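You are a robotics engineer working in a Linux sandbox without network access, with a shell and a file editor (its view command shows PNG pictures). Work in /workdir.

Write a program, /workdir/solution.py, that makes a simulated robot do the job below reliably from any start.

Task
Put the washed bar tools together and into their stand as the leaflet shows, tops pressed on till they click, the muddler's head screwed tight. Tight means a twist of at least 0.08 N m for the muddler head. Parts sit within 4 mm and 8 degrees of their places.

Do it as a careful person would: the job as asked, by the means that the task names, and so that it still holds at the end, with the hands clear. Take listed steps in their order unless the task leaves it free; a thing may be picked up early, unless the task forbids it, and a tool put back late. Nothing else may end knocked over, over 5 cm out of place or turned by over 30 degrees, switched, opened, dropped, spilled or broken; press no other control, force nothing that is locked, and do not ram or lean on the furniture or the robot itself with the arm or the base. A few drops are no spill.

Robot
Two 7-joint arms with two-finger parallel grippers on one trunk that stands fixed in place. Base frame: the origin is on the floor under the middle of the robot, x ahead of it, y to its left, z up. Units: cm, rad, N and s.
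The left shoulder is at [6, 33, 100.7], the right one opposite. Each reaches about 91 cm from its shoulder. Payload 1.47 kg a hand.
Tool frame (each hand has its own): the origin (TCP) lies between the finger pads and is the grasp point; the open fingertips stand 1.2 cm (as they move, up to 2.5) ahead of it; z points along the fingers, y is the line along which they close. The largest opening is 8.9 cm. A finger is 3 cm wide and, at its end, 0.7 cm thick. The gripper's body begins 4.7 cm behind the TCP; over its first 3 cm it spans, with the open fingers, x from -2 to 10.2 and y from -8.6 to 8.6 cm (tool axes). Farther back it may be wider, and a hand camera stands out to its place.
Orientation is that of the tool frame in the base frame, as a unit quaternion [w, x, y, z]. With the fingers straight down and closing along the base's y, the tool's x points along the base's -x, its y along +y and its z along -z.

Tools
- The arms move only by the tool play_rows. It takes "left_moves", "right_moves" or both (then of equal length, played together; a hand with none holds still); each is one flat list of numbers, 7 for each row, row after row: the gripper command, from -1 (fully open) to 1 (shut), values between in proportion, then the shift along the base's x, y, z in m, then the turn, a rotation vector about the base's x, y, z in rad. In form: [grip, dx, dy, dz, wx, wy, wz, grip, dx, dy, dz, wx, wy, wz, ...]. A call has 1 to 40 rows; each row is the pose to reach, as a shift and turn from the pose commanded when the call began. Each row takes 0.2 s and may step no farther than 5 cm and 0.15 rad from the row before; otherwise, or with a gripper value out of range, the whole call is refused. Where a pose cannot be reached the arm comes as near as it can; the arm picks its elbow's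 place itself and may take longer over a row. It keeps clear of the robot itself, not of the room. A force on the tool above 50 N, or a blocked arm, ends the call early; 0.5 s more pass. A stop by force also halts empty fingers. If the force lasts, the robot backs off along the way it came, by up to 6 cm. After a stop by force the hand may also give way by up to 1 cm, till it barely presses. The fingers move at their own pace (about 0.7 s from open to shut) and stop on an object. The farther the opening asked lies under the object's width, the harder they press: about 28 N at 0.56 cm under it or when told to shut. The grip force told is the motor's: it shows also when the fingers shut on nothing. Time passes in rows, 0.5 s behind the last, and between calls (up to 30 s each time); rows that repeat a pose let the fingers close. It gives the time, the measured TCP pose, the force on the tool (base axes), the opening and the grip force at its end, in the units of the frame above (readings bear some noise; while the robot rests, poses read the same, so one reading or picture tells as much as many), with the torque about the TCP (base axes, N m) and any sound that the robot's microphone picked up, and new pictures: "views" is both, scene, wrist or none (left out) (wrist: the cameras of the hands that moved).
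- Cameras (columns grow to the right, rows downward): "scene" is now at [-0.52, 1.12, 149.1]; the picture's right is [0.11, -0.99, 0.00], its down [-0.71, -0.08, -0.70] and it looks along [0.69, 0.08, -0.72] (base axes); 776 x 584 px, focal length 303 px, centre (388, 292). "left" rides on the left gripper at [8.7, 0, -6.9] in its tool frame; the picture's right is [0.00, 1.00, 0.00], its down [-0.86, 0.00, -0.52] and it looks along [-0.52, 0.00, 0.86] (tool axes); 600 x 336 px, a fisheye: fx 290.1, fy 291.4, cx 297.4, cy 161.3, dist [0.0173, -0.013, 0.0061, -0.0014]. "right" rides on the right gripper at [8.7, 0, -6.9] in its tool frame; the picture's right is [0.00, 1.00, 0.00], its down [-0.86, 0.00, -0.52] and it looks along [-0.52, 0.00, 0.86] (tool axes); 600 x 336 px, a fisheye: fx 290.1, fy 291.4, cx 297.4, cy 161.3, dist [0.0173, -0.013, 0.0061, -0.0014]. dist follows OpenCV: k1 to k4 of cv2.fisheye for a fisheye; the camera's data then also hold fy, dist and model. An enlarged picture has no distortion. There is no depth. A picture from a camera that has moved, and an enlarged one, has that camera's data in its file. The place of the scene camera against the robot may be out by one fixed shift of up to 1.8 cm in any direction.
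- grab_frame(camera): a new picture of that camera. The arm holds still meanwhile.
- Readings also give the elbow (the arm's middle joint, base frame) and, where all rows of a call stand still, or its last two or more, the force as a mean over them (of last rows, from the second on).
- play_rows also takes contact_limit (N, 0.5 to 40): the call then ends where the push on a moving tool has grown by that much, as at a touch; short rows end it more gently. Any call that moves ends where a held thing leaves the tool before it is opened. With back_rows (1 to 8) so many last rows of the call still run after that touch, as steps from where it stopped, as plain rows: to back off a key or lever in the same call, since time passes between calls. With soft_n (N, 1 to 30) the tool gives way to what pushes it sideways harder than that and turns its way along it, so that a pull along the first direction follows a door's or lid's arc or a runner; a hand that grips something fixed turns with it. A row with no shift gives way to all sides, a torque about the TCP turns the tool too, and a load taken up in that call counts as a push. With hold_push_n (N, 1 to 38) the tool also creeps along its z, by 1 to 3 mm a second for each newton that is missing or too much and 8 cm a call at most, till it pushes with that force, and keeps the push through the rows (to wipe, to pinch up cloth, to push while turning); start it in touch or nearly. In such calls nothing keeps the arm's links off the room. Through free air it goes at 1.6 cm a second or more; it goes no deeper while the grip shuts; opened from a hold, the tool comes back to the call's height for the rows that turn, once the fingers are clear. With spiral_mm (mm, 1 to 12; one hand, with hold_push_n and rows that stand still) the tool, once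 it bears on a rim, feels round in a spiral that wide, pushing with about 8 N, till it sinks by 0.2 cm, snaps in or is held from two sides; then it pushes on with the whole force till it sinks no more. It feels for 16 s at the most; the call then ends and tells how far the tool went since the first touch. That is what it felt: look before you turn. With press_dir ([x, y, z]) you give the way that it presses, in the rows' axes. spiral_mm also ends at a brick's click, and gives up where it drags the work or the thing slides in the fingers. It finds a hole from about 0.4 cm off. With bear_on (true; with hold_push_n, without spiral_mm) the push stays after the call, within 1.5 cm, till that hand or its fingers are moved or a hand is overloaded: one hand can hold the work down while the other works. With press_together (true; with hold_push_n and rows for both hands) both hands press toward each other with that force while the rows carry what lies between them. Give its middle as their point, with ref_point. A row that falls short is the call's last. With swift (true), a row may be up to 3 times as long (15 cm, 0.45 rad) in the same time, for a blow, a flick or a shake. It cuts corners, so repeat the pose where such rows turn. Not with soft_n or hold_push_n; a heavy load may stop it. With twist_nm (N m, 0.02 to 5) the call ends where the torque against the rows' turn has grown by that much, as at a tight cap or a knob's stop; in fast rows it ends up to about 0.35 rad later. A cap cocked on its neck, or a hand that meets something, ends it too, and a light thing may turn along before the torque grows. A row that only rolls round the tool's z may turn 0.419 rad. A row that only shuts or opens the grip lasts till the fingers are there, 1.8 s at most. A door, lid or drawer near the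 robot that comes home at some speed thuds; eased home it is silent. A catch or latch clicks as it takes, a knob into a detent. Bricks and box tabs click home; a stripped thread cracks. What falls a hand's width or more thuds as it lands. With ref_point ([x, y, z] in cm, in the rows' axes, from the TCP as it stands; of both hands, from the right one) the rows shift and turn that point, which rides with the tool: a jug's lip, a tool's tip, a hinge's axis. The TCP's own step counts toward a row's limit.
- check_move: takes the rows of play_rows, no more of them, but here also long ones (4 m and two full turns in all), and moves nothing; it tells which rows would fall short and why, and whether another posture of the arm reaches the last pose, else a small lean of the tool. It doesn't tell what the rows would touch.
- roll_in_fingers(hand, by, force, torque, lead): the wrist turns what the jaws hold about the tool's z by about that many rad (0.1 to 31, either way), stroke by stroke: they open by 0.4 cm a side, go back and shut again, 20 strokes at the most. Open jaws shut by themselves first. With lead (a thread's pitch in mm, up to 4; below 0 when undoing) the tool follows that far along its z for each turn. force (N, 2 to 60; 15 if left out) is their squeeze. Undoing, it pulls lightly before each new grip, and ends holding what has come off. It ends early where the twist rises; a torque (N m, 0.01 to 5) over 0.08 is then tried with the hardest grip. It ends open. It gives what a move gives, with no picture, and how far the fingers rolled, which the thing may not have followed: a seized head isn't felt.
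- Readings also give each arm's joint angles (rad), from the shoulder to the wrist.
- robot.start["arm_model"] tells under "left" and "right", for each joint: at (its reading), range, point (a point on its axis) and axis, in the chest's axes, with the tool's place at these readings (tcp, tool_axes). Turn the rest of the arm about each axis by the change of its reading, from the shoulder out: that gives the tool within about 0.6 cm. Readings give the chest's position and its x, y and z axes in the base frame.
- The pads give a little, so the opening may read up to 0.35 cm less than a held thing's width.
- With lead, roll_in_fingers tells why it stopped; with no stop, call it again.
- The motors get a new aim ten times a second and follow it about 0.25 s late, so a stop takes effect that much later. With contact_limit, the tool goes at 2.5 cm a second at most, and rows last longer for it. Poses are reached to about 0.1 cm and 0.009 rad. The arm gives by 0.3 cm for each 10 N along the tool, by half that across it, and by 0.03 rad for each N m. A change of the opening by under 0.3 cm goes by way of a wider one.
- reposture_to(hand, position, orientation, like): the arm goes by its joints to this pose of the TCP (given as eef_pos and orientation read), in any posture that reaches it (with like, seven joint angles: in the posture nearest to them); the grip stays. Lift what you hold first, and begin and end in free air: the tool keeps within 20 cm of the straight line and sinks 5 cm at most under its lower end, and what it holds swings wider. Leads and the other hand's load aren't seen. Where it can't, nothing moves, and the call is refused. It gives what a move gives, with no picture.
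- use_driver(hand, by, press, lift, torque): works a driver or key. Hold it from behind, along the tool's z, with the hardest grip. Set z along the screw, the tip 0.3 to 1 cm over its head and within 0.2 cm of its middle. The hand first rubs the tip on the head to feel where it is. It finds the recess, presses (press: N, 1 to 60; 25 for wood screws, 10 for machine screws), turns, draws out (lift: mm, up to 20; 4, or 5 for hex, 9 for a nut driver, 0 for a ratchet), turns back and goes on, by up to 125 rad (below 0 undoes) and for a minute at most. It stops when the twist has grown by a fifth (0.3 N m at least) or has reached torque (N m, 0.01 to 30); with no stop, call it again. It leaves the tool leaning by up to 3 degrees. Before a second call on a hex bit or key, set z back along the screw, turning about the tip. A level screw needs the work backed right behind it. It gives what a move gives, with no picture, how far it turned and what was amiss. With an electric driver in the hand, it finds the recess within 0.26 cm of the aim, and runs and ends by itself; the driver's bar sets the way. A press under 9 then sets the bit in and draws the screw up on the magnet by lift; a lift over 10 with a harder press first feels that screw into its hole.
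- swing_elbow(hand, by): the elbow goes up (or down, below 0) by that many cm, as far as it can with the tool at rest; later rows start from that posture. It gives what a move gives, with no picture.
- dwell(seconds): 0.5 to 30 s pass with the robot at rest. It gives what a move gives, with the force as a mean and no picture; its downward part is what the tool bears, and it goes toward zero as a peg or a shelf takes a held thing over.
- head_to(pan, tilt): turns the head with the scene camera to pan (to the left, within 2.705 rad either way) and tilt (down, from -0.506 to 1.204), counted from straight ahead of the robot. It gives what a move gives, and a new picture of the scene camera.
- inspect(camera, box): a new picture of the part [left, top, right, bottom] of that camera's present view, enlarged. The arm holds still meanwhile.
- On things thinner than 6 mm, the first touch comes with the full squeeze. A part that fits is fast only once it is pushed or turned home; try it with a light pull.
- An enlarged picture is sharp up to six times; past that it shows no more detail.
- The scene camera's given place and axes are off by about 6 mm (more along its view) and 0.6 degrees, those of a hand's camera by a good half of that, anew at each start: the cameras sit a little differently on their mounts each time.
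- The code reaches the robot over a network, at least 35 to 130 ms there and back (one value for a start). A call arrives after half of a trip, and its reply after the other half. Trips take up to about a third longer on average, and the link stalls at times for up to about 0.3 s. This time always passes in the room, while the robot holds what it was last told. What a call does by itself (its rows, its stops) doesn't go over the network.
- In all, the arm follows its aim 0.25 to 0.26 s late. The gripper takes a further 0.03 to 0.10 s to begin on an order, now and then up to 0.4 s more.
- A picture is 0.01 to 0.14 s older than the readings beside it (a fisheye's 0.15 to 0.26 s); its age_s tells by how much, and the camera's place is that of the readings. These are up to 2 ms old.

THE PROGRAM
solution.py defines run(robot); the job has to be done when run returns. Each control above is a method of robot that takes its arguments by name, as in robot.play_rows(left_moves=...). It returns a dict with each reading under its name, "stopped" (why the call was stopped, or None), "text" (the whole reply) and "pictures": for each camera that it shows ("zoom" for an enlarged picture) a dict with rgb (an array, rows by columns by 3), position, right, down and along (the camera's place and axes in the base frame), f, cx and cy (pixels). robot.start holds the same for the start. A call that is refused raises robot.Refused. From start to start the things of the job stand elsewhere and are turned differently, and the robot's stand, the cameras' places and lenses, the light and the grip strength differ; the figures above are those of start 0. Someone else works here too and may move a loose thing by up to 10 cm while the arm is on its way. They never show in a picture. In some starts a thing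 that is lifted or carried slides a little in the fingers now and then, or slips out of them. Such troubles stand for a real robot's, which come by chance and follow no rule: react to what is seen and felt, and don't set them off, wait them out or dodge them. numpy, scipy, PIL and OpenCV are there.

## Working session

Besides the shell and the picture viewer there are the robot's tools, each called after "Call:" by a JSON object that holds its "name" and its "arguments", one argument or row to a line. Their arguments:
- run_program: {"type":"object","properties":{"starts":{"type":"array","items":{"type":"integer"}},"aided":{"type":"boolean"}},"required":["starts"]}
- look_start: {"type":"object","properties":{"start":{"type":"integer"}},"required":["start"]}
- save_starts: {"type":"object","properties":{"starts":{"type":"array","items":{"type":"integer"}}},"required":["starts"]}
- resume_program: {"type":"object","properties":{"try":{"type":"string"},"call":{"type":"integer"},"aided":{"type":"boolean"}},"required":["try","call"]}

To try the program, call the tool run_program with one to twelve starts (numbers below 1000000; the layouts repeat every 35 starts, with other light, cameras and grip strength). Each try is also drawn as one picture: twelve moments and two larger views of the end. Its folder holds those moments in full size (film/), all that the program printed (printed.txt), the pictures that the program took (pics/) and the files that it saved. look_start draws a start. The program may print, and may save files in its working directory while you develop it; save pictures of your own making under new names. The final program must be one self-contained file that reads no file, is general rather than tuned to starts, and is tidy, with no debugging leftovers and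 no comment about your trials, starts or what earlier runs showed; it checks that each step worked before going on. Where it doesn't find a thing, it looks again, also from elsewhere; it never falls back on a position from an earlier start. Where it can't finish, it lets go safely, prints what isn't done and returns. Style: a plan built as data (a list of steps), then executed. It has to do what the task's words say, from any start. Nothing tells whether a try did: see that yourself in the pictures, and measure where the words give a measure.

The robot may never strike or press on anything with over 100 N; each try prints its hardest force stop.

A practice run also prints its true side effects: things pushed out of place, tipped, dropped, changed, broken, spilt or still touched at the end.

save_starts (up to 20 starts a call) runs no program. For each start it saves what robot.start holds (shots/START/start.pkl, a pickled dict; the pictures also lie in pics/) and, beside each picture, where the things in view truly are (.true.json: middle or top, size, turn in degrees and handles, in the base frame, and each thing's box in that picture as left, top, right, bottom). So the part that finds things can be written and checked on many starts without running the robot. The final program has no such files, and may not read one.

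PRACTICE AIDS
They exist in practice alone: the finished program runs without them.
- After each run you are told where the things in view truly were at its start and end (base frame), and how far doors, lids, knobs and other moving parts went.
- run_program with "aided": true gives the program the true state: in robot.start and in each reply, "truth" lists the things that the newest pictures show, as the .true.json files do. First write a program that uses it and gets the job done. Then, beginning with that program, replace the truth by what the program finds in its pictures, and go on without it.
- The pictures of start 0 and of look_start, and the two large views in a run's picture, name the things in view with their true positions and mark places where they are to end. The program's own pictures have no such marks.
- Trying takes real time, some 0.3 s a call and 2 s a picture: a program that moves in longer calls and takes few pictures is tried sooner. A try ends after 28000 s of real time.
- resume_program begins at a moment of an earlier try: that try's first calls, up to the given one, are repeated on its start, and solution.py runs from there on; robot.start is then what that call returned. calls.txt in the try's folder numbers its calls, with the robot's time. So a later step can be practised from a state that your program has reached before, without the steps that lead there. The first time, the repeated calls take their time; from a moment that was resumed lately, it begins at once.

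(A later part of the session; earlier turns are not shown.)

```bash
cd /workdir/dev/src; sed -n 290,560p p7_job.py
```

```text
            hand.load = None
            hand.grip(hand.free_opening)
            way_out, hand.way_out = hand.way_out, None
            hand.move(way_out)

    def park(self, hand):
        self.withdraw(hand)
        if not is_parked(hand):
            path, _ = self.planner.way_home(hand, hand.aim, hand.joints, hand.gap, self.other_arm(hand))
            if path:
                hand.move(*path)
            self.lookout.retire(hand)

    def touch_down(self, hand):
        """Bring the fingertips all but onto the surface, if that is near, so that they get round a thin part."""
        if Space(self.world).over_surfaces(hand.pose.apply(gripper(hand.gap).skin)).min() < 0.5:
            if hand.feel(-0.7 * UP, 3, 0.08):
                hand.move(hand.aim + 0.08 * UP)

    def fetch(self, thing, transfer):
        hand, lift, pose = transfer.pick.hand, self.world.sunk(thing) + LIFT, thing.pose
        hand.free_opening = transfer.pick.opening
        hand.origin = next((home for home in self.world.homes(thing) if norm(home.pose.p - pose.p) < 0.6),
                           Goal(None, pose.p, 0, pose.R))
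        self.reach(transfer.pick, thing)
        if transfer.grip.width < 1.5 and askew(pose):
            self.touch_down(hand)
        self.close_on(hand, thing, transfer.grip.width)
        hand.take(thing)
        self.fastened.discard(thing)
        self.lift(hand, lift)
        hand.way_out = None

    def lift(self, hand, height):
        """Draw the load straight up, going on after a passing jolt; if it is held fast, let it down again."""
        start = hand.aim.p[2]
        for _ in range(3):
            if not hand.feel((start + height - hand.aim.p[2]) * UP, 10, 0.4):
                return
            if norm(hand.reading('wrist_force')) > 9:
                break
        hand.feel((start - hand.aim.p[2]) * UP, 14, 0.3)
        raise Trouble(f'the {hand.load.name} does not come free')

    def line_up(self, hand, goal, height, aside=(0, 0)):
        """Hold the load as it is to rest, but this high over the rim; returns how far it had to be moved."""
        part, place = hand.pose @ hand.hold, goal.pose
        R = turn(np.cross(part.axis, place.axis))
        if hand.load.shape.blade and goal.base:
            R = about_z(wrapped(place.yaw - Pose(R=R @ part.R).yaw, 180)) @ R
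        foot = place.p + [*aside, goal.depth + height]
        hand.move(hand.aim.turned(R, part.p) + (foot - part.p))
        hand.trim(hand.hold.p, foot, 0.15 * min(height, 1))
        return max(norm(level(foot - part.p)), norm(rotvec(R)) * 5)

    def sight(self, hand, goal):
        """Look at the load and at where it is to go."""
        thing = hand.load
        points = [thing.cloud(), around(goal.pose.p + goal.depth * UP, 3)]
        points += [around(goal.host.pose.p + 3 * UP, 3)] if goal.host else []
        views = list(self.lookout.close_ups(hand, np.vstack(points)))
        self.world.refit_load(hand, views)
        if self.world.reversed(thing, thing.pose, views[:1]) and goal is not hand.origin:
            origin = end_for_end(thing.shape, hand.origin.pose)
            hand.hold, hand.origin = end_for_end(thing.shape, hand.hold), Goal(None, origin.p, 0, origin.R)
            raise Trouble(f'the {thing.name} is the other way round')
        if goal.host:
            found = self.world.refit(goal.host, views, reaches=(0.15, 0.08, 0.05))
            if found.score > LIKELY:
                goal.host.pose = found.pose

    def short_of(self, hand, goal):
        return (hand.pose @ hand.hold).p[2] - goal.pose.p[2]

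    def lower(self, hand, goal):
        """Let the load down till it meets something; True unless that was the rim, which then tells its height."""
        hand.feel(-(self.short_of(hand, goal) + 0.6) * UP, 3, 0.15)
        over_rim = self.short_of(hand, goal) - goal.depth
        if not goal.base or over_rim < -0.45:
            return True
        hand.hold = hand.pose.inverse() @ (hand.pose @ hand.hold + -max(0, over_rim) * UP)
        return False

    def seat(self, hand, goal):
        """Push the load lightly home; True if it is so far in that it may be let go."""
        if goal.base and self.short_of(hand, goal) > 0.25:
            hand.feel(-(self.short_of(hand, goal) + 0.3) * UP, 7, 0.15)
        return self.short_of(hand, goal) < max(0.6, goal.depth / 2)

    def press(self, hand, goal):
        """Press the load down till it clicks; True if it did."""
        for force in PRESS_FORCES:
            if 'snap' not in self.link.sounds:
                hand.play([hand.aim] * 10, hold_push_n=force, press_dir=[0, 0, -1])
        hand.move(hand.aim + 0.03 * max(0, hand.reading('wrist_force')[2] - 2) * UP)
        return 'snap' in self.link.sounds and 'pop' not in self.link.sounds

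    def bring_over(self, hand, goal, heading):
        """Carry the load to over its goal, and see how it sits in the fingers; returns the way to the goal."""
        for _ in range(5):
            way, path = self.planner.delivery(hand, goal, heading)
            if not path:
                hand.feel((FREE_AIR - hand.aim.p[2]) * UP, 4, 2)
                hand.swing(way.tool.at_height(FREE_AIR), way.posture)
                continue
            there = norm(path[-1].p - hand.aim.p) < 2 and norm(rotvec(path[-1].R @ hand.aim.R.T)) < 0.2
            if not (there or hand.carry(*path)):
                self.world.refit_load(hand, list(self.lookout.close_ups(hand, hand.load.cloud())))
                continue
            self.line_up(hand, goal, SIGHT_HEIGHT)
            self.sight(hand, goal)
            if self.line_up(hand, goal, SIGHT_HEIGHT) < 0.35:
                return way
        raise Trouble(f'the {hand.load.name} does not line up with its place')

    def deliver(self, hand, goal, heading, clicks=False):
        """Carry the load to its goal, seat it and let go of it."""
        thing = hand.load
        for aside in TAPS:
            way = self.bring_over(hand, goal, heading)
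            heading = bearing(way.tool.axis)
            self.line_up(hand, goal, 0.3, aside)
            self.link.sounds.clear()
            if self.lower(hand, goal) and (self.press if clicks else self.seat)(hand, goal):
                break
            hand.feel((goal.depth + SIGHT_HEIGHT - self.short_of(hand, goal)) * UP, 12, 0.3)
        else:
            raise Trouble(f'the {thing.name} does not go in')
        if clicks:
            self.fastened.add(thing)
        hand.free_opening, hand.way_out = way.opening, hand.aim + (way.hover.p - way.tool.p)
        self.withdraw(hand)
        if goal.pose.tilt > 5:
            thing.lose(astray=True)
        else:
            thing.pose, thing.faint = Pose(goal.pose.p, about_z(thing.pose.yaw)), False
            self.lookout.confirm(hand, thing)

    def convey(self, thing, transfer, clicks=False):
        with self.trying(transfer.pick):
            self.fetch(thing, transfer)
        with self.trying(transfer.place):
            self.deliver(transfer.pick.hand, transfer.goal, bearing(transfer.place.tool.axis), clicks)

    def make_room(self, plan, *busy):
        """Make a plan with plan(ignored things), or None; loose parts that cramp it are moved aside first."""
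        found = plan(())
        if least_room(found) >= FAIR:
            return found
        waiting = [thing for thing in self.world.known(*busy) if thing.name in LOOSE and thing.on_counter()]
        ideal = waiting and plan(waiting)
        if least_room(ideal) < least_room(found) + 0.3:
            return found
        sweep = [piece for way in ways_of(ideal) for piece in sweep_of(way)]
        moved = [self.set_aside(thing, sweep) for thing in waiting
                 if thing.pose and is_swept(thing.cloud(), sweep, AMPLE)]
        if not all(thing.pose for thing in busy):
            raise Trouble(f'the {busy[0].name} is out of sight')
        return plan(()) if any(moved) else found

    def set_aside(self, thing, sweep):
        """Move a loose part out of an arm's sweep; False if there is no way to."""
        spots = list(itertools.islice(self.planner.free_spots(thing, sweep=sweep), 4))
        transfers = itertools.chain((self.planner.transfer(thing, spot) for spot in spots),
                                    (self.planner.rescue(thing, spot) for spot in spots[:1]))
        transfer = next(filter(None, transfers), None)
        if transfer:
            self.convey(thing, transfer)
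            self.park(transfer.pick.hand)
            self.lookout.keep_track()
        return bool(transfer)

    def put(self, thing, clicks=False):
        """Bring a part to its place, or, if no one grip does that, a step nearer to it."""
        goal = self.world.goal(thing)
        transfer = (self.make_room(functools.partial(self.planner.transfer, thing, goal), thing)
                    or self.make_room(functools.partial(self.planner.rescue, thing, goal), thing))
        if not transfer:
            raise Stuck(f'no grip on the {thing.name} keeps clear of the other things')
        self.convey(thing, transfer, clicks and transfer.goal is goal)

    def press_on(self, thing):
        self.put(thing, clicks=True)

    def twist(self, turner, holder, head):
        """The torque (N m) with which the turning hand tightens the head against the holding hand."""
        self.eyes.steady()
        torques = [hand.reading('torque') + np.cross(hand.pose.p - head.pose.p, hand.reading('wrist_force')) / 100
                   for hand in (turner, holder)]
        return (torques[0] - torques[1])[2] / 2

    def tighten(self, turner, holder, head):
        """Turn on by small steps; True once the twist is firm, or stays high enough while the fingers slip."""
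        twists = []
        for _ in range(10):
            turner.play([turner.aim.turned(about_z(-angle), head.pose.p) for angle in (1, 2)])
            twists.append(self.twist(turner, holder, head))
            if twists[-1] >= FIRM_TORQUE:
                return True
        return min(np.median(twists[-6:]), twists[-1]) >= LEAST_TORQUE

    def screw(self, head):
        """Hold the handle with one hand, and turn its head with the other till it is tight."""
        if not self.world.in_place(head):
            return self.put(head)
        handle, width = self.world.goal(head).host, 2 * head.shape.radius
        ways = self.make_room(functools.partial(self.planner.screwing, head, handle), head, handle)
        if not ways:
            raise Stuck('the two hands find no room at the muddler')
        hold, way = ways
        holder, turner = hold.hand, way.hand
        holder.free_opening, turner.free_opening = hold.opening, way.opening
        with self.trying(hold):
            self.reach(hold, handle)
        self.close_on(holder, handle, 2 * handle.shape.radius)
        with self.trying(way):
            start = way.tool + self.reach(way, head)
        arc = [start.turned(about_z(-angle), head.pose.p) + -angle / 360 * THREAD_PITCH * UP
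               for angle in np.linspace(0, way.arc, int(way.arc / 7) + 2)]
        for _ in range(int(2 * FULL_THREAD / way.arc)):
            self.close_on(turner, head, width)
            stiff = turner.play(arc[1:], twist_nm=FIRM_TORQUE)
            if stiff and self.screwed > FULL_THREAD / 4 and self.tighten(turner, holder, head):
                self.fastened.add(head)
                head.pose = head.pose + -FULL_THREAD / 360 * THREAD_PITCH * UP
                return
            back = [pose for pose in arc[::-1] if wrapped(pose.yaw - turner.aim.yaw) > 0]
            if stiff and self.screwed <= FULL_THREAD / 4:
                turner.play(back)  # It has started askew: undo this stroke.
                back = []
            self.screwed += way.arc
            turner.grip(width + 0.9)
            turner.play(back)
        raise Trouble('it does not get tight')

    def put_back(self, hand):
        if hand.load and not hand.way_out:
            self.deliver(hand, hand.origin, bearing(hand.pose.axis))

    def let_go(self, hand):
        """Let a load that has no place down on what is under it."""
        if hand.load and not hand.way_out:
            thing, hand.way_out = hand.load, hand.aim
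            hand.feel((COUNTER - thing.cloud()[:, 2].min() - 0.5) * UP, 2, 0.3)
            hand.load = None
            thing.lose(astray=True)

    def tidy_up(self):
        """Put back whatever is still held, and park the hands."""
        for hand in sorted(self.hands, key=lambda hand: -hand.pose.p[2]):
            for action in (self.put_back, self.let_go, self.park):
                try:
                    action(hand)
                except Trouble as trouble:
                    print(trouble)
            self.park(hand)

    def safely(self, action, *arguments):
        """Do something and tidy up, whatever comes of it; returns the trouble that it met, or None."""
        try:
            action(*arguments)
        except Exception as trouble:
            print(trouble)
            return trouble
        finally:
            self.tidy_up()
```

```bash
cd /workdir/dev; sed -n 1,60p dry.py; cat fall2.py; export OMP_NUM_THREADS=1; timeout 300 python3 dry.py 0 1 2>&1 | tail -8
```

```text
# geometric dry runs of the whole plan on made-up layouts: dry.py FIRST LAST [v]
from rp import *
LAY=pickle.load(open('layouts.pkl','rb')); REC=Rec('020_start50'); V=len(sys.argv)>3
def W_(w): return '%s p%.0f h%.0f r%.1f' % (w.hand.name, 180 - w.tool.tilt, bearing(w.tool.axis), w.room)
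def layout(seed):
    rng=np.random.default_rng(seed); ds=list(LAY.values()); d=ds[rng.integers(len(ds))]
    rel=lambda d,n: np.array(d[n][:2])-d['stand'][:2]
    s=np.array([56.2+5*(seed%4),-8.2+5*(seed//4%5)])+rng.normal(0,.05,2)
    j=Job(REC); j.link.readings=dict(REC.at(445).link.readings); w=j.world
    for h in j.hands: h.aim=parked(h)
    w.stand.pose=Pose([*s,84]); w.rack.pose=Pose([*(s+rel(d,'rack')+rng.normal(0,.5,2)),83.8],about_z(d['rack'][3]+rng.normal(0,1)))
    for n in BYSTANDERS: w[n].pose=Pose([*(s+rel(d,n)),80])
    for n in RACKED: w[n].pose=w.rack_seat(w[n]).pose
    for n in LOOSE:
        for _ in range(999):
            m=n if rng.random()<.75 else LOOSE[rng.integers(9)]
            p=Pose([*(s+rel(ds[rng.integers(len(ds))],m)+rng.normal(0,1.2,2)),80]); sp=Space(w,w[n]); c=p.apply(w[n].shape.skin)
            if p.p[0]>s[0]-18.5 and min(norm(level(t.pose.p-p.p))-t.shape.radius-w[n].shape.radius for t in w.known(w.stand,w.rack))>2.5 and all(b.shape.solid.distance(b.pose.local(c*[1,1,0]+82*UP)).min()>2 for b in sp.blocks): break
        w[n].pose=p
    return j,rng
def sethand(j,h,pose,q,gap):
    x,y,z,w=Rotation.from_matrix(pose.R).as_quat(); h.aim=pose
    j.link.readings.update({h.name+'_eef_pos':pose.p,h.name+'_orientation':[w,x,y,z],h.name+'_joint angles':q,h.name+'_finger_gap':gap})
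notes=[]
def reach(j,way,thing):
    h=way.hand; path,_=j.planner.approach(way,j.other_arm(h))
    if not path: raise Blocked(f'there is no clear way to the {thing.name}')
    sethand(j,h,way.tool,way.posture,way.opening)
def convey(j,thing,tr,clicks=False):
    h=tr.pick.hand
    if min(tr.pick.room,tr.place.room)<.65: notes.append('tight %s %s %s'%(thing.name,W_(tr.pick),W_(tr.place)))
    if V: print('  ',thing.name,thing.pose.p.round(1),W_(tr.pick),W_(tr.place),tr.goal.pose.p.round(1))
    with j.trying(tr.pick): reach(j,tr.pick,thing)
    up=tr.pick.tool+(j.world.sunk(thing)+LIFT)*UP; sethand(j,h,up,h.arm.solve(up,tr.pick.posture),round(tr.grip.width+.05,2))
    h.load,h.hold=thing,tr.grip.tool.inverse()@nudge(j.rng.normal(0,1,6)*[.05,.05,.05,.01,.01,.01])
    with j.trying(tr.place): way,path=j.planner.delivery(h,tr.goal,bearing(tr.place.tool.axis))
    if not path: notes.append('swing '+thing.name)
    if not tr.goal.base: notes.append('aside %s %d,%d'%(thing.name,*(tr.goal.pose.p-j.world.stand.pose.p)[:2]))
    thing.pose=tr.goal.pose@nudge(j.rng.normal(0,1,6)*[.04,.04,0,*[.03 if thing.kind=='pick' else .008]*2,0])
    if clicks: j.fastened.add(thing)
def screw(j,head):
    if not j.world.in_place(head): return j.put(head)
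    handle=j.world['handle']; ways=j.make_room(functools.partial(j.planner.screwing,head,handle),head,handle)
    if not ways: raise Stuck('the two hands find no room at the muddler')
    if min(w.room for w in ways)<.7 or ways[1].arc<70: notes.append('tight screw %s %d'%([W_(w) for w in ways],ways[1].arc))
    if V: print('   screw',[W_(w) for w in ways],ways[1].arc)
    for w,t in zip(ways,(handle,head)):
        with j.trying(w): reach(j,w,t)
    j.fastened.add(head)
def home(j,*a):
    j.link.readings=dict(REC.at(445).link.readings)
    for h in j.hands: h.aim=parked(h); h.load=None
Job.convey=convey; Job.tidy_up=Job.park=home; Lookout.keep_track=Lookout.look_over=lambda s:None; Job.begin=lambda s:None
for L in (PLAN,BACK_ROWS): L[:]=[Step(screw,s.part) if s.action is Job.screw else s for s in L]
if __name__=='__main__':
    import lib,builtins
    for seed in range(int(sys.argv[1]),int(sys.argv[2])):
        t=time.time(); j,rng=layout(seed); j.rng=rng; notes.clear()
        lib.print=lambda *a: notes.append('!'+str(a[0])); J=lib.Job
        class Fake:
from fall import *
F=[x for f in sorted(glob.glob('falls*.pkl')) for x in pickle.load(open(f,'rb'))]
if __name__=='__main__':
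    only=pickle.load(open('stuck.pkl','rb')) if len(ARG)>1 else range(len(F))
    for i in list(only)[int(ARG[0])::2]:
        seed,name,st=F[i]; j=restore(st); t=j.world[name]; t0=time.time(); goal=j.world.goal(t)
        ign=[x for x in j.world.known(t) if x.name in LOOSE and x.on_counter()]
        r=j.planner.rescue(t,goal,ign)
        print(i,name.replace(' ','_'),'NONE' if not r else 'goal' if r.goal is goal else 'stop','%.0f'%(time.time()-t0),(t.middle-j.world.stand.pose.p).round(1),round(bearing(t.pose.axis)),flush=True)
0 [56. -8.] 7s tight pick 3 right p40 h4 r1.6 right p40 h80 r0.5; !all done
```

Call:
{"name": "run_program", "arguments": {
  "starts": [30,31,32,33,34,55,56,60,61,64]
}}

```text
start 30: the program ran to its end; ended at 1573 s after 943 calls; force stops 0; side effects: none; picture: runs/024_start30/film.png
truly, at the start (base frame, cm): brass shaker body middle [53.6, 34.9, 84.9], turned 2.0 degrees; bitters bottle middle [39.8, 40.1, 84.8], turned 109.0 degrees; wooden muddler handle middle [53.3, 22.9, 86.9], turned -100.0 degrees; large thimble measure middle [41.3, 24.3, 83.3], turned -178.0 degrees; small thimble measure middle [43.0, -5.5, 82.7], turned -149.0 degrees; brass stirrer middle [57.2, -14.0, 89.9], turned -90.0 degrees; brass stirrer middle [57.2, -21.0, 89.9], turned -90.0 degrees; cocktail pick middle [51.7, -14.1, 85.1], turned -90.0 degrees; cocktail pick middle [46.3, -14.1, 85.1], turned -90.0 degrees; cocktail pick middle [51.7, -21.1, 85.1], turned -90.0 degrees; cocktail pick middle [46.3, -21.1, 85.1], turned -90.0 degrees; julep strainer middle [63.2, -17.5, 87.6], turned -90.0 degrees; lemon reamer middle [50.3, -29.0, 86.3], turned -48.0 degrees; brass strainer top middle [46.2, 32.8, 82.5], turned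 -85.0 degrees; brass shaker cap middle [41.8, 13.1, 81.0], turned 56.0 degrees; muddler head middle [48.0, 26.4, 81.3], turned 158.0 degrees
truly, at the end (base frame, cm): brass shaker body middle [59.5, 13.9, 85.7], turned -24.0 degrees; bitters bottle middle [56.2, 6.8, 85.6], turned 92.0 degrees; wooden muddler handle middle [56.1, 0.4, 87.7], turned 143.0 degrees; large thimble measure middle [51.0, 15.0, 84.1], turned 174.0 degrees; small thimble measure middle [50.4, 9.8, 83.5], turned -111.0 degrees; brass stirrer middle [62.2, 0.1, 90.1], turned -92.0 degrees; brass stirrer middle [62.2, -5.3, 90.1], turned -92.0 degrees; cocktail pick middle [50.2, -2.2, 85.3], turned -46.0 degrees; cocktail pick middle [49.9, 5.0, 85.3], turned -97.0 degrees; cocktail pick middle [50.1, -6.1, 85.3], turned -25.0 degrees; cocktail pick middle [50.2, 1.3, 85.3], turned -171.0 degrees; julep strainer middle [44.7, 35.0, 80.6], turned 168.0 degrees; lemon reamer middle [56.2, -5.4, 87.1], turned -24.0 degrees; brass strainer top middle [59.5, 13.9, 92.3], turned -103.0 degrees; brass shaker cap middle [59.5, 13.9, 94.5], turned 65.0 degrees; muddler head middle [56.1, 0.4, 94.7], turned 109.0 degrees
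the hand finds no room to set the julep down
the hand finds no room to set the julep down
the julep does not line up with its place
the hand finds no room to set the julep down
no longer in place: head, large thimble
no grip on the handle: the fingers closed to 1.1 cm where it is 2.2 cm wide
the left hand stopped: stopped in row 4 (left hand): the held thing left the tool; the commanded pose is now the measured one
no grip on the julep keeps clear of the other things
no grip on the julep keeps clear of the other things
no grip on the julep keeps clear of the other things
not done: put julep

start 31: the program ran to its end; ended at 1292 s after 764 calls; force stops 0; side effects: none; picture: runs/024_start31/film.png
truly, at the start (base frame, cm): brass shaker body middle [81.1, 28.4, 84.9], turned 21.0 degrees; bitters bottle middle [65.3, 28.3, 84.8], turned -35.0 degrees; wooden muddler handle middle [56.7, 12.0, 86.9], turned -68.0 degrees; large thimble measure middle [56.7, -8.0, 83.3], turned 9.0 degrees; small thimble measure middle [56.5, -17.3, 82.7], turned 62.0 degrees; brass stirrer middle [70.0, -24.0, 89.9], turned -84.0 degrees; brass stirrer middle [70.8, -30.9, 89.9], turned -84.0 degrees; cocktail pick middle [64.5, -24.6, 85.1], turned -84.0 degrees; cocktail pick middle [59.2, -25.2, 85.1], turned -84.0 degrees; cocktail pick middle [65.3, -31.6, 85.1], turned -84.0 degrees; cocktail pick middle [59.9, -32.2, 85.1], turned -84.0 degrees; julep strainer middle [76.3, -26.8, 87.6], turned -84.0 degrees; lemon reamer middle [68.9, -39.1, 86.3], turned 70.0 degrees; brass strainer top middle [55.8, 19.5, 82.5], turned 151.0 degrees; brass shaker cap middle [74.7, 13.1, 81.0], turned -25.0 degrees; muddler head middle [67.2, 13.5, 81.3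], turned 90.0 degrees
truly, at the end (base frame, cm): brass shaker body middle [74.6, 4.0, 85.7], turned 3.0 degrees; bitters bottle middle [71.2, -3.3, 85.6], turned -120.0 degrees; wooden muddler handle middle [71.1, -9.5, 87.7], turned -64.0 degrees; large thimble measure middle [66.0, 5.1, 84.1], turned 22.0 degrees; small thimble measure middle [65.4, -0.2, 83.5], turned 103.0 degrees; brass stirrer middle [77.1, -10.0, 90.1], turned -89.0 degrees; brass stirrer middle [77.2, -15.4, 90.1], turned -89.0 degrees; cocktail pick middle [65.1, -12.2, 85.3], turned -69.0 degrees; cocktail pick middle [64.9, -5.4, 85.3], turned -63.0 degrees; cocktail pick middle [65.1, -16.1, 85.3], turned 9.0 degrees; cocktail pick middle [64.8, -8.8, 85.3], turned -133.0 degrees; julep strainer middle [77.3, -3.2, 87.8], turned -90.0 degrees; lemon reamer middle [71.2, -15.5, 87.1], turned 91.0 degrees; brass strainer top middle [74.6, 4.0, 92.3], turned 144.0 degrees; brass shaker cap middle [74.6, 4.0, 94.5], turned -17.0 degrees; muddler head middle [71.1, -9.5, 94.7], turned 79.0 degrees
all done

start 32: the program ran to its end; ended at 1306 s after 748 calls; force stops 0; side effects: none; picture: runs/024_start32/film.png
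truly, at the start (base frame, cm): brass shaker body middle [64.7, 21.0, 84.9], turned -178.0 degrees; bitters bottle middle [48.8, -1.2, 84.8], turned -147.0 degrees; wooden muddler handle middle [44.2, 14.7, 86.9], turned -86.0 degrees; large thimble measure middle [45.6, 31.0, 83.3], turned -76.0 degrees; small thimble measure middle [68.0, -31.8, 82.7], turned 174.0 degrees; brass stirrer middle [61.4, -19.1, 89.9], turned -94.0 degrees; brass stirrer middle [60.8, -26.1, 89.9], turned -94.0 degrees; cocktail pick middle [55.9, -18.8, 85.1], turned -94.0 degrees; cocktail pick middle [50.5, -18.4, 85.1], turned -94.0 degrees; cocktail pick middle [55.4, -25.8, 85.1], turned -94.0 degrees; cocktail pick middle [50.0, -25.4, 85.1], turned -94.0 degrees; julep strainer middle [67.1, -23.1, 87.6], turned -94.0 degrees; lemon reamer middle [58.4, -35.1, 86.3], turned -60.0 degrees; brass strainer top middle [55.7, 28.1, 82.5], turned 70.0 degrees; brass shaker cap middle [47.1, 7.7, 81.0], turned -8.0 degrees; muddler head middle [56.7, 20.8, 81.3], turned -177.0 degrees
truly, at the end (base frame, cm): brass shaker body middle [64.7, 9.0, 85.7], turned 172.0 degrees; bitters bottle middle [61.1, 1.9, 85.6], turned -122.0 degrees; wooden muddler handle middle [61.1, -4.7, 87.7], turned -90.0 degrees; large thimble measure middle [56.0, 10.0, 84.1], turned -99.0 degrees; small thimble measure middle [55.4, 4.8, 83.5], turned -140.0 degrees; brass stirrer middle [67.1, -5.1, 90.1], turned -89.0 degrees; brass stirrer middle [67.0, -9.9, 90.2], turned -91.0 degrees; cocktail pick middle [55.0, -7.6, 85.3], turned -21.0 degrees; cocktail pick middle [54.9, -0.2, 85.3], turned -77.0 degrees; cocktail pick middle [55.1, -11.0, 85.3], turned -97.0 degrees; cocktail pick middle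 [54.8, -3.7, 85.3], turned -161.0 degrees; julep strainer middle [67.3, 1.8, 87.8], turned -90.0 degrees; lemon reamer middle [61.1, -10.5, 87.1], turned -35.0 degrees; brass strainer top middle [64.7, 9.0, 92.3], turned 54.0 degrees; brass shaker cap middle [64.7, 9.0, 94.5], turned -46.0 degrees; muddler head middle [61.1, -4.7, 94.7], turned 156.0 degrees
no longer in place: large thimble
all done

start 33: the program ran to its end; ended at 1985 s after 1169 calls; force stops 0; side effects: none; picture: runs/024_start33/film.png
truly, at the start (base frame, cm): brass shaker body middle [46.7, 17.1, 84.9], turned 164.0 degrees; bitters bottle middle [72.8, 37.9, 84.8], turned 179.0 degrees; wooden muddler handle middle [56.9, 23.1, 86.9], turned -84.0 degrees; large thimble measure middle [64.7, 21.8, 83.3], turned 117.0 degrees; small thimble measure middle [53.2, -26.3, 82.7], turned 28.0 degrees; brass stirrer middle [62.2, -14.0, 89.9], turned -90.0 degrees; brass stirrer middle [62.2, -21.0, 89.9], turned -90.0 degrees; cocktail pick middle [56.7, -14.1, 85.1], turned -90.0 degrees; cocktail pick middle [51.3, -14.1, 85.1], turned -90.0 degrees; cocktail pick middle [56.7, -21.1, 85.1], turned -90.0 degrees; cocktail pick middle [51.3, -21.1, 85.1], turned -90.0 degrees; julep strainer middle [68.2, -17.5, 87.6], turned -90.0 degrees; lemon reamer middle [70.6, -29.0, 86.3], turned 104.0 degrees; brass strainer top middle [59.8, 32.7, 82.5], turned -138.0 degrees; brass shaker cap middle [50.9, 25.4, 81.0], turned 87.0 degrees; muddler head middle [46.1, 3.9, 81.3], turned 67.0 degrees
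truly, at the end (base frame, cm): brass shaker body middle [64.6, 13.9, 85.7], turned 167.0 degrees; bitters bottle middle [61.2, 6.8, 85.6], turned 159.0 degrees; wooden muddler handle middle [61.1, 0.5, 87.7], turned -135.0 degrees; large thimble measure middle [55.9, 15.0, 84.1], turned 117.0 degrees; small thimble measure middle [55.9, -39.3, 81.3], turned -93.0 degrees; brass stirrer middle [67.2, 0.0, 90.1], turned -90.0 degrees; brass stirrer middle [67.2, -5.4, 90.1], turned -90.0 degrees; cocktail pick middle [55.2, -2.3, 85.3], turned -85.0 degrees; cocktail pick middle [2.5, -19.0, 5.0], turned -115.0 degrees; cocktail pick middle [54.9, -6.0, 85.3], turned -118.0 degrees; cocktail pick middle [54.9, 1.1, 85.3], turned -67.0 degrees; julep strainer middle [67.2, 6.8, 87.8], turned -90.0 degrees; lemon reamer middle [61.3, -5.4, 87.1], turned 128.0 degrees; brass strainer top middle [64.6, 13.9, 92.3], turned -156.0 degrees; brass shaker cap middle [64.6, 13.9, 94.5], turned 33.0 degrees; muddler head middle [61.1, 0.5, 94.7], turned 71.0 degrees
the large thimble left the fingers
the small thimble left the fingers
no grip on the small thimble keeps clear of the other things
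the pick 1 left the fingers
reposture_to was refused: it found no way there; nothing moved
no grip on the small thimble keeps clear of the other things
no grip on the small thimble keeps clear of the other things
not done: put small thimble, put pick 1

start 34: the program ran to its end; ended at 1295 s after 740 calls; force stops 0; side effects: none; picture: runs/024_start34/film.png
truly, at the start (base frame, cm): brass shaker body middle [69.8, 10.2, 84.9], turned -58.0 degrees; bitters bottle middle [60.7, 22.5, 84.8], turned 78.0 degrees; wooden muddler handle middle [58.2, 6.8, 86.9], turned -52.0 degrees; large thimble measure middle [49.4, -19.2, 83.3], turned 169.0 degrees; small thimble measure middle [52.6, 8.2, 82.7], turned -132.0 degrees; brass stirrer middle [66.6, -29.8, 89.9], turned -90.0 degrees; brass stirrer middle [66.5, -36.8, 89.9], turned -90.0 degrees; cocktail pick middle [61.1, -29.9, 85.1], turned -90.0 degrees; cocktail pick middle [55.7, -29.8, 85.1], turned -90.0 degrees; cocktail pick middle [61.1, -36.9, 85.1], turned -90.0 degrees; cocktail pick middle [55.7, -36.8, 85.1], turned -90.0 degrees; julep strainer middle [72.6, -33.3, 87.6], turned -90.0 degrees; lemon reamer middle [51.7, -45.6, 86.3], turned -75.0 degrees; brass strainer top middle [72.0, 22.6, 82.5], turned 98.0 degrees; brass shaker cap middle [49.9, 2.6, 81.0], turned -172.0 degrees; muddler head middle [46.7, 11.5, 81.3], turned 53.0 degrees
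truly, at the end (base frame, cm): brass shaker body middle [69.5, -1.1, 85.7], turned -69.0 degrees; bitters bottle middle [66.2, -8.2, 85.6], turned 70.0 degrees; wooden muddler handle middle [66.1, -14.5, 87.7], turned -98.0 degrees; large thimble measure middle [61.0, -0.1, 84.1], turned -178.0 degrees; small thimble measure middle [60.4, -5.2, 83.5], turned -116.0 degrees; brass stirrer middle [72.2, -15.1, 90.1], turned -89.0 degrees; brass stirrer middle [72.2, -20.4, 90.1], turned -88.0 degrees; cocktail pick middle [60.1, -17.6, 85.3], turned -94.0 degrees; cocktail pick middle [59.9, -10.3, 85.3], turned -68.0 degrees; cocktail pick middle [60.0, -21.2, 85.3], turned -159.0 degrees; cocktail pick middle [59.8, -13.7, 85.3], turned -152.0 degrees; julep strainer middle [72.1, -8.2, 87.8], turned -90.0 degrees; lemon reamer middle [66.3, -20.4, 87.1], turned -48.0 degrees; brass strainer top middle [69.5, -1.1, 92.3], turned 78.0 degrees; brass shaker cap middle [69.5, -1.1, 94.5], turned 119.0 degrees; muddler head middle [66.1, -14.5, 94.7], turned 32.0 degrees
the body is not where it was
all done

start 55: the program ran to its end; ended at 1195 s after 743 calls; force stops 0; side effects: none; picture: runs/024_start55/film.png
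truly, at the start (base frame, cm): brass shaker body middle [57.7, 21.5, 84.9], turned -9.0 degrees; bitters bottle middle [58.8, 32.0, 84.8], turned 22.0 degrees; wooden muddler handle middle [50.1, 18.0, 86.9], turned -89.0 degrees; large thimble measure middle [43.3, -1.8, 83.3], turned 35.0 degrees; small thimble measure middle [38.6, 6.1, 82.7], turned -36.0 degrees; brass stirrer middle [55.4, -19.7, 89.9], turned -93.0 degrees; brass stirrer middle [55.0, -26.6, 89.9], turned -93.0 degrees; cocktail pick middle [49.9, -19.5, 85.1], turned -93.0 degrees; cocktail pick middle [44.5, -19.2, 85.1], turned -93.0 degrees; cocktail pick middle [49.6, -26.4, 85.1], turned -93.0 degrees; cocktail pick middle [44.2, -26.2, 85.1], turned -93.0 degrees; julep strainer middle [61.2, -23.5, 87.6], turned -93.0 degrees; lemon reamer middle [41.6, -35.7, 86.3], turned -98.0 degrees; brass strainer top middle [43.3, 23.7, 82.5], turned -64.0 degrees; brass shaker cap middle [39.3, 12.4, 81.0], turned 148.0 degrees; muddler head middle [51.9, 33.3, 81.3], turned -19.0 degrees
truly, at the end (base frame, cm): brass shaker body middle [59.5, 8.9, 85.7], turned 39.0 degrees; bitters bottle middle [56.3, 1.9, 85.6], turned 6.0 degrees; wooden muddler handle middle [56.1, -4.5, 87.7], turned -87.0 degrees; large thimble measure middle [51.0, 9.9, 84.1], turned 50.0 degrees; small thimble measure middle [50.4, 4.7, 83.5], turned 61.0 degrees; brass stirrer middle [62.1, -5.0, 90.1], turned -89.0 degrees; brass stirrer middle [62.2, -10.4, 90.1], turned -89.0 degrees; cocktail pick middle [50.2, -7.6, 85.3], turned -31.0 degrees; cocktail pick middle [50.2, -0.3, 85.3], turned -73.0 degrees; cocktail pick middle [50.2, -11.0, 85.3], turned -111.0 degrees; cocktail pick middle [50.2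, -3.9, 85.3], turned -103.0 degrees; julep strainer middle [62.3, 1.7, 87.8], turned -90.0 degrees; lemon reamer middle [56.2, -10.5, 87.1], turned -69.0 degrees; brass strainer top middle [59.5, 8.9, 92.3], turned -75.0 degrees; brass shaker cap middle [59.5, 8.9, 94.5], turned -174.0 degrees; muddler head middle [56.1, -4.5, 94.7], turned -156.0 degrees
all done

start 56: the program ran to its end; ended at 1302 s after 761 calls; force stops 0; side effects: none; picture: runs/024_start56/film.png
truly, at the start (base frame, cm): brass shaker body middle [72.8, 19.6, 84.9], turned -80.0 degrees; bitters bottle middle [61.7, 13.7, 84.8], turned 180.0 degrees; wooden muddler handle middle [54.9, -3.8, 86.9], turned -71.0 degrees; large thimble measure middle [54.6, 5.2, 83.3], turned -152.0 degrees; small thimble measure middle [59.1, -11.7, 82.7], turned 88.0 degrees; brass stirrer middle [71.5, -31.7, 89.9], turned -99.0 degrees; brass stirrer middle [70.4, -38.6, 89.9], turned -99.0 degrees; cocktail pick middle [66.0, -30.9, 85.1], turned -99.0 degrees; cocktail pick middle [60.7, -30.1, 85.1], turned -99.0 degrees; cocktail pick middle [65.0, -37.9, 85.1], turned -99.0 degrees; cocktail pick middle [59.6, -37.0, 85.1], turned -99.0 degrees; julep strainer middle [76.9, -36.0, 87.6], turned -99.0 degrees; lemon reamer middle [57.0, -21.9, 86.3], turned 18.0 degrees; brass strainer top middle [62.1, 21.0, 82.5], turned 174.0 degrees; brass shaker cap middle [82.9, 24.5, 81.0], turned 65.0 degrees; muddler head middle [62.7, 7.8, 81.3], turned -112.0 degrees
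truly, at the end (base frame, cm): brass shaker body middle [74.6, -1.1, 85.7], turned -95.0 degrees; bitters bottle middle [71.3, -8.1, 85.6], turned -179.0 degrees; wooden muddler handle middle [71.2, -14.6, 87.7], turned -126.0 degrees; large thimble measure middle [66.0, 0.1, 84.1], turned -152.0 degrees; small thimble measure middle [65.3, -5.3, 83.5], turned 121.0 degrees; brass stirrer middle [77.2, -15.1, 90.1], turned -88.0 degrees; brass stirrer middle [77.2, -20.5, 90.1], turned -89.0 degrees; cocktail pick middle [64.9, -17.6, 85.3], turned -84.0 degrees; cocktail pick middle [64.8, -10.4, 85.3], turned -78.0 degrees; cocktail pick middle [65.1, -21.2, 85.3], turned -155.0 degrees; cocktail pick middle [64.9, -14.0, 85.3], turned -148.0 degrees; julep strainer middle [77.2, -8.2, 87.8], turned -90.0 degrees; lemon reamer middle [71.1, -20.5, 87.1], turned 16.0 degrees; brass strainer top middle [74.6, -1.1, 92.3], turned 84.0 degrees; brass shaker cap middle [74.6, -1.1, 94.5], turned 30.0 degrees; muddler head middle [71.2, -14.6, 94.7], turned -113.0 degrees
all done

start 60: the program ran to its end; ended at 2429 s after 1399 calls; force stops 0; side effects: bt small on the floor; picture: runs/024_start60/film.png
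truly, at the start (base frame, cm): brass shaker body middle [56.2, 30.2, 84.9], turned -89.0 degrees; bitters bottle middle [81.6, 33.8, 84.8], turned 80.0 degrees; wooden muddler handle middle [65.7, 24.1, 86.9], turned -58.0 degrees; large thimble measure middle [63.3, 30.3, 83.3], turned 141.0 degrees; small thimble measure middle [57.7, 7.4, 82.7], turned -167.0 degrees; brass stirrer middle [72.2, -14.0, 89.9], turned -90.0 degrees; brass stirrer middle [72.2, -21.0, 89.9], turned -90.0 degrees; cocktail pick middle [66.7, -14.1, 85.1], turned -90.0 degrees; cocktail pick middle [61.3, -14.1, 85.1], turned -90.0 degrees; cocktail pick middle [66.7, -21.1, 85.1], turned -90.0 degrees; cocktail pick middle [61.3, -21.1, 85.1], turned -90.0 degrees; julep strainer middle [78.2, -17.5, 87.6], turned -90.0 degrees; lemon reamer middle [66.3, -28.3, 86.3], turned 68.0 degrees; brass strainer top middle [73.4, 32.1, 82.5], turned 119.0 degrees; brass shaker cap middle [54.9, 21.0, 81.0], turned -22.0 degrees; muddler head middle [58.5, -7.4, 81.3], turned 108.0 degrees
truly, at the end (base frame, cm): brass shaker body middle [74.6, 14.0, 85.7], turned -101.0 degrees; bitters bottle middle [71.2, 6.7, 85.6], turned 72.0 degrees; wooden muddler handle middle [71.1, 0.2, 87.7], turned -70.0 degrees; large thimble measure middle [66.0, 15.0, 84.1], turned 126.0 degrees; small thimble measure middle [-28.6, -92.8, 1.3], turned -127.0 degrees; brass stirrer middle [77.1, -0.1, 90.1], turned -101.0 degrees; brass stirrer middle [81.5, -5.8, 83.8], turned -89.0 degrees; cocktail pick middle [65.2, -2.3, 85.3], turned -111.0 degrees; cocktail pick middle [65.2, 4.9, 85.3], turned -74.0 degrees; cocktail pick middle [65.1, -6.0, 85.3], turned -16.0 degrees; cocktail pick middle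 [64.9, 1.2, 85.3], turned -112.0 degrees; julep strainer middle [77.3, 6.8, 87.8], turned -92.0 degrees; lemon reamer middle [71.3, -5.4, 87.1], turned -100.0 degrees; brass strainer top middle [74.6, 14.0, 92.3], turned 105.0 degrees; brass shaker cap middle [74.6, 14.0, 94.5], turned -28.0 degrees; muddler head middle [71.1, 0.2, 94.7], turned 146.0 degrees
no longer in place: red syrup
the cap is not where it was
the hand finds no room to set the stirrer 2 down
the hand finds no room to set the stirrer 2 down
no grip on the stirrer 2 keeps clear of the other things
the reamer is not where it was
the reamer left the fingers
reposture_to was refused: it found no way there; nothing moved
no grip on the stirrer 2 keeps clear of the other things
the small thimble left the fingers
no grip on the stirrer 2 keeps clear of the other things
no grip on the stirrer 2 keeps clear of the other things
not done: put stirrer 2, put small thimble

start 61: the program ran to its end; ended at 1551 s after 992 calls; force stops 0; side effects: none; picture: runs/024_start61/film.png
truly, at the start (base frame, cm): brass shaker body middle [67.8, 42.2, 84.9], turned 96.0 degrees; bitters bottle middle [56.4, 34.9, 84.8], turned 136.0 degrees; wooden muddler handle middle [62.5, 32.8, 86.9], turned -103.0 degrees; large thimble measure middle [48.4, -1.4, 83.3], turned -126.0 degrees; small thimble measure middle [46.1, 21.1, 82.7], turned 71.0 degrees; brass stirrer middle [60.2, -10.8, 89.9], turned -93.0 degrees; brass stirrer middle [59.9, -17.8, 89.9], turned -93.0 degrees; cocktail pick middle [54.8, -10.6, 85.1], turned -93.0 degrees; cocktail pick middle [49.4, -10.4, 85.1], turned -93.0 degrees; cocktail pick middle [54.4, -17.6, 85.1], turned -93.0 degrees; cocktail pick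 middle [49.0, -17.4, 85.1], turned -93.0 degrees; julep strainer middle [66.1, -14.6, 87.6], turned -93.0 degrees; lemon reamer middle [78.3, -22.9, 86.3], turned 147.0 degrees; brass strainer top middle [44.1, 9.5, 82.5], turned -62.0 degrees; brass shaker cap middle [46.1, 29.1, 81.0], turned -18.0 degrees; muddler head middle [42.3, -1.0, 81.3], turned -129.0 degrees
truly, at the end (base frame, cm): brass shaker body middle [64.6, 18.9, 85.7], turned 74.0 degrees; bitters bottle middle [61.3, 11.7, 85.6], turned 128.0 degrees; wooden muddler handle middle [61.1, 5.5, 87.7], turned -115.0 degrees; large thimble measure middle [56.0, 20.0, 84.1], turned -100.0 degrees; small thimble measure middle [55.3, 14.8, 83.5], turned 76.0 degrees; brass stirrer middle [67.2, 5.1, 90.1], turned -91.0 degrees; brass stirrer middle [67.1, -0.4, 90.1], turned -92.0 degrees; cocktail pick middle [54.8, 2.4, 85.3], turned -95.0 degrees; cocktail pick middle [54.9, 10.0, 85.3], turned -78.0 degrees; cocktail pick middle [54.9, -0.8, 85.3], turned -95.0 degrees; cocktail pick middle [54.8, 6.2, 85.3], turned -103.0 degrees; julep strainer middle [67.1, 11.8, 87.8], turned -90.0 degrees; lemon reamer middle [61.1, -0.3, 87.1], turned -107.0 degrees; brass strainer top middle [64.6, 18.9, 92.3], turned -44.0 degrees; brass shaker cap middle [64.6, 18.9, 94.5], turned -27.0 degrees; muddler head middle [61.1, 5.5, 94.7], turned -142.0 degrees
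the reamer does not go in
the reamer is not where it was
there is no clear way to the reamer
there is no clear way to the reamer
all done

start 64: the program ran to its end; ended at 1297 s after 749 calls; force stops 0; side effects: none; picture: runs/024_start64/film.png
truly, at the start (base frame, cm): brass shaker body middle [88.0, 40.0, 84.9], turned 152.0 degrees; bitters bottle middle [66.3, 37.3, 84.8], turned -143.0 degrees; wooden muddler handle middle [63.0, 27.7, 86.9], turned -119.0 degrees; large thimble measure middle [55.7, 19.7, 83.3], turned -146.0 degrees; small thimble measure middle [76.3, 30.7, 82.7], turned 116.0 degrees; brass stirrer middle [71.8, -10.7, 89.9], turned -90.0 degrees; brass stirrer middle [71.8, -17.7, 89.9], turned -90.0 degrees; cocktail pick middle [66.3, -10.7, 85.1], turned -90.0 degrees; cocktail pick middle [60.9, -10.7, 85.1], turned -90.0 degrees; cocktail pick middle [66.3, -17.7, 85.1], turned -90.0 degrees; cocktail pick middle [60.9, -17.7, 85.1], turned -90.0 degrees; julep strainer middle [77.8, -14.2, 87.6], turned -90.0 degrees; lemon reamer middle [61.0, -25.6, 86.3], turned -2.0 degrees; brass strainer top middle [57.3, 44.5, 82.5], turned -179.0 degrees; brass shaker cap middle [54.6, 35.3, 81.0], turned 101.0 degrees; muddler head middle [55.5, 13.2, 81.3], turned 7.0 degrees
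truly, at the end (base frame, cm): brass shaker body middle [74.5, 18.9, 85.7], turned 150.0 degrees; bitters bottle middle [71.2, 11.9, 85.6], turned -151.0 degrees; wooden muddler handle middle [71.1, 5.4, 87.7], turned -122.0 degrees; large thimble measure middle [66.1, 20.0, 84.1], turned -151.0 degrees; small thimble measure middle [65.4, 14.7, 83.5], turned 176.0 degrees; brass stirrer middle [77.1, 4.9, 90.1], turned -91.0 degrees; brass stirrer middle [77.2, -0.4, 90.1], turned -90.0 degrees; cocktail pick middle [64.9, 2.6, 85.3], turned -91.0 degrees; cocktail pick middle [64.9, 10.0, 85.3], turned -74.0 degrees; cocktail pick middle [64.8, -1.1, 85.3], turned -104.0 degrees; cocktail pick middle [64.9, 6.1, 85.3], turned -82.0 degrees; julep strainer middle [77.2, 11.8, 87.8], turned -90.0 degrees; lemon reamer middle [71.3, -0.5, 87.1], turned 17.0 degrees; brass strainer top middle [74.5, 18.9, 92.3], turned 141.0 degrees; brass shaker cap middle [74.5, 18.9, 94.5], turned 88.0 degrees; muddler head middle [71.1, 5.4, 94.7], turned 6.0 degrees
no longer in place: large thimble
all done
```

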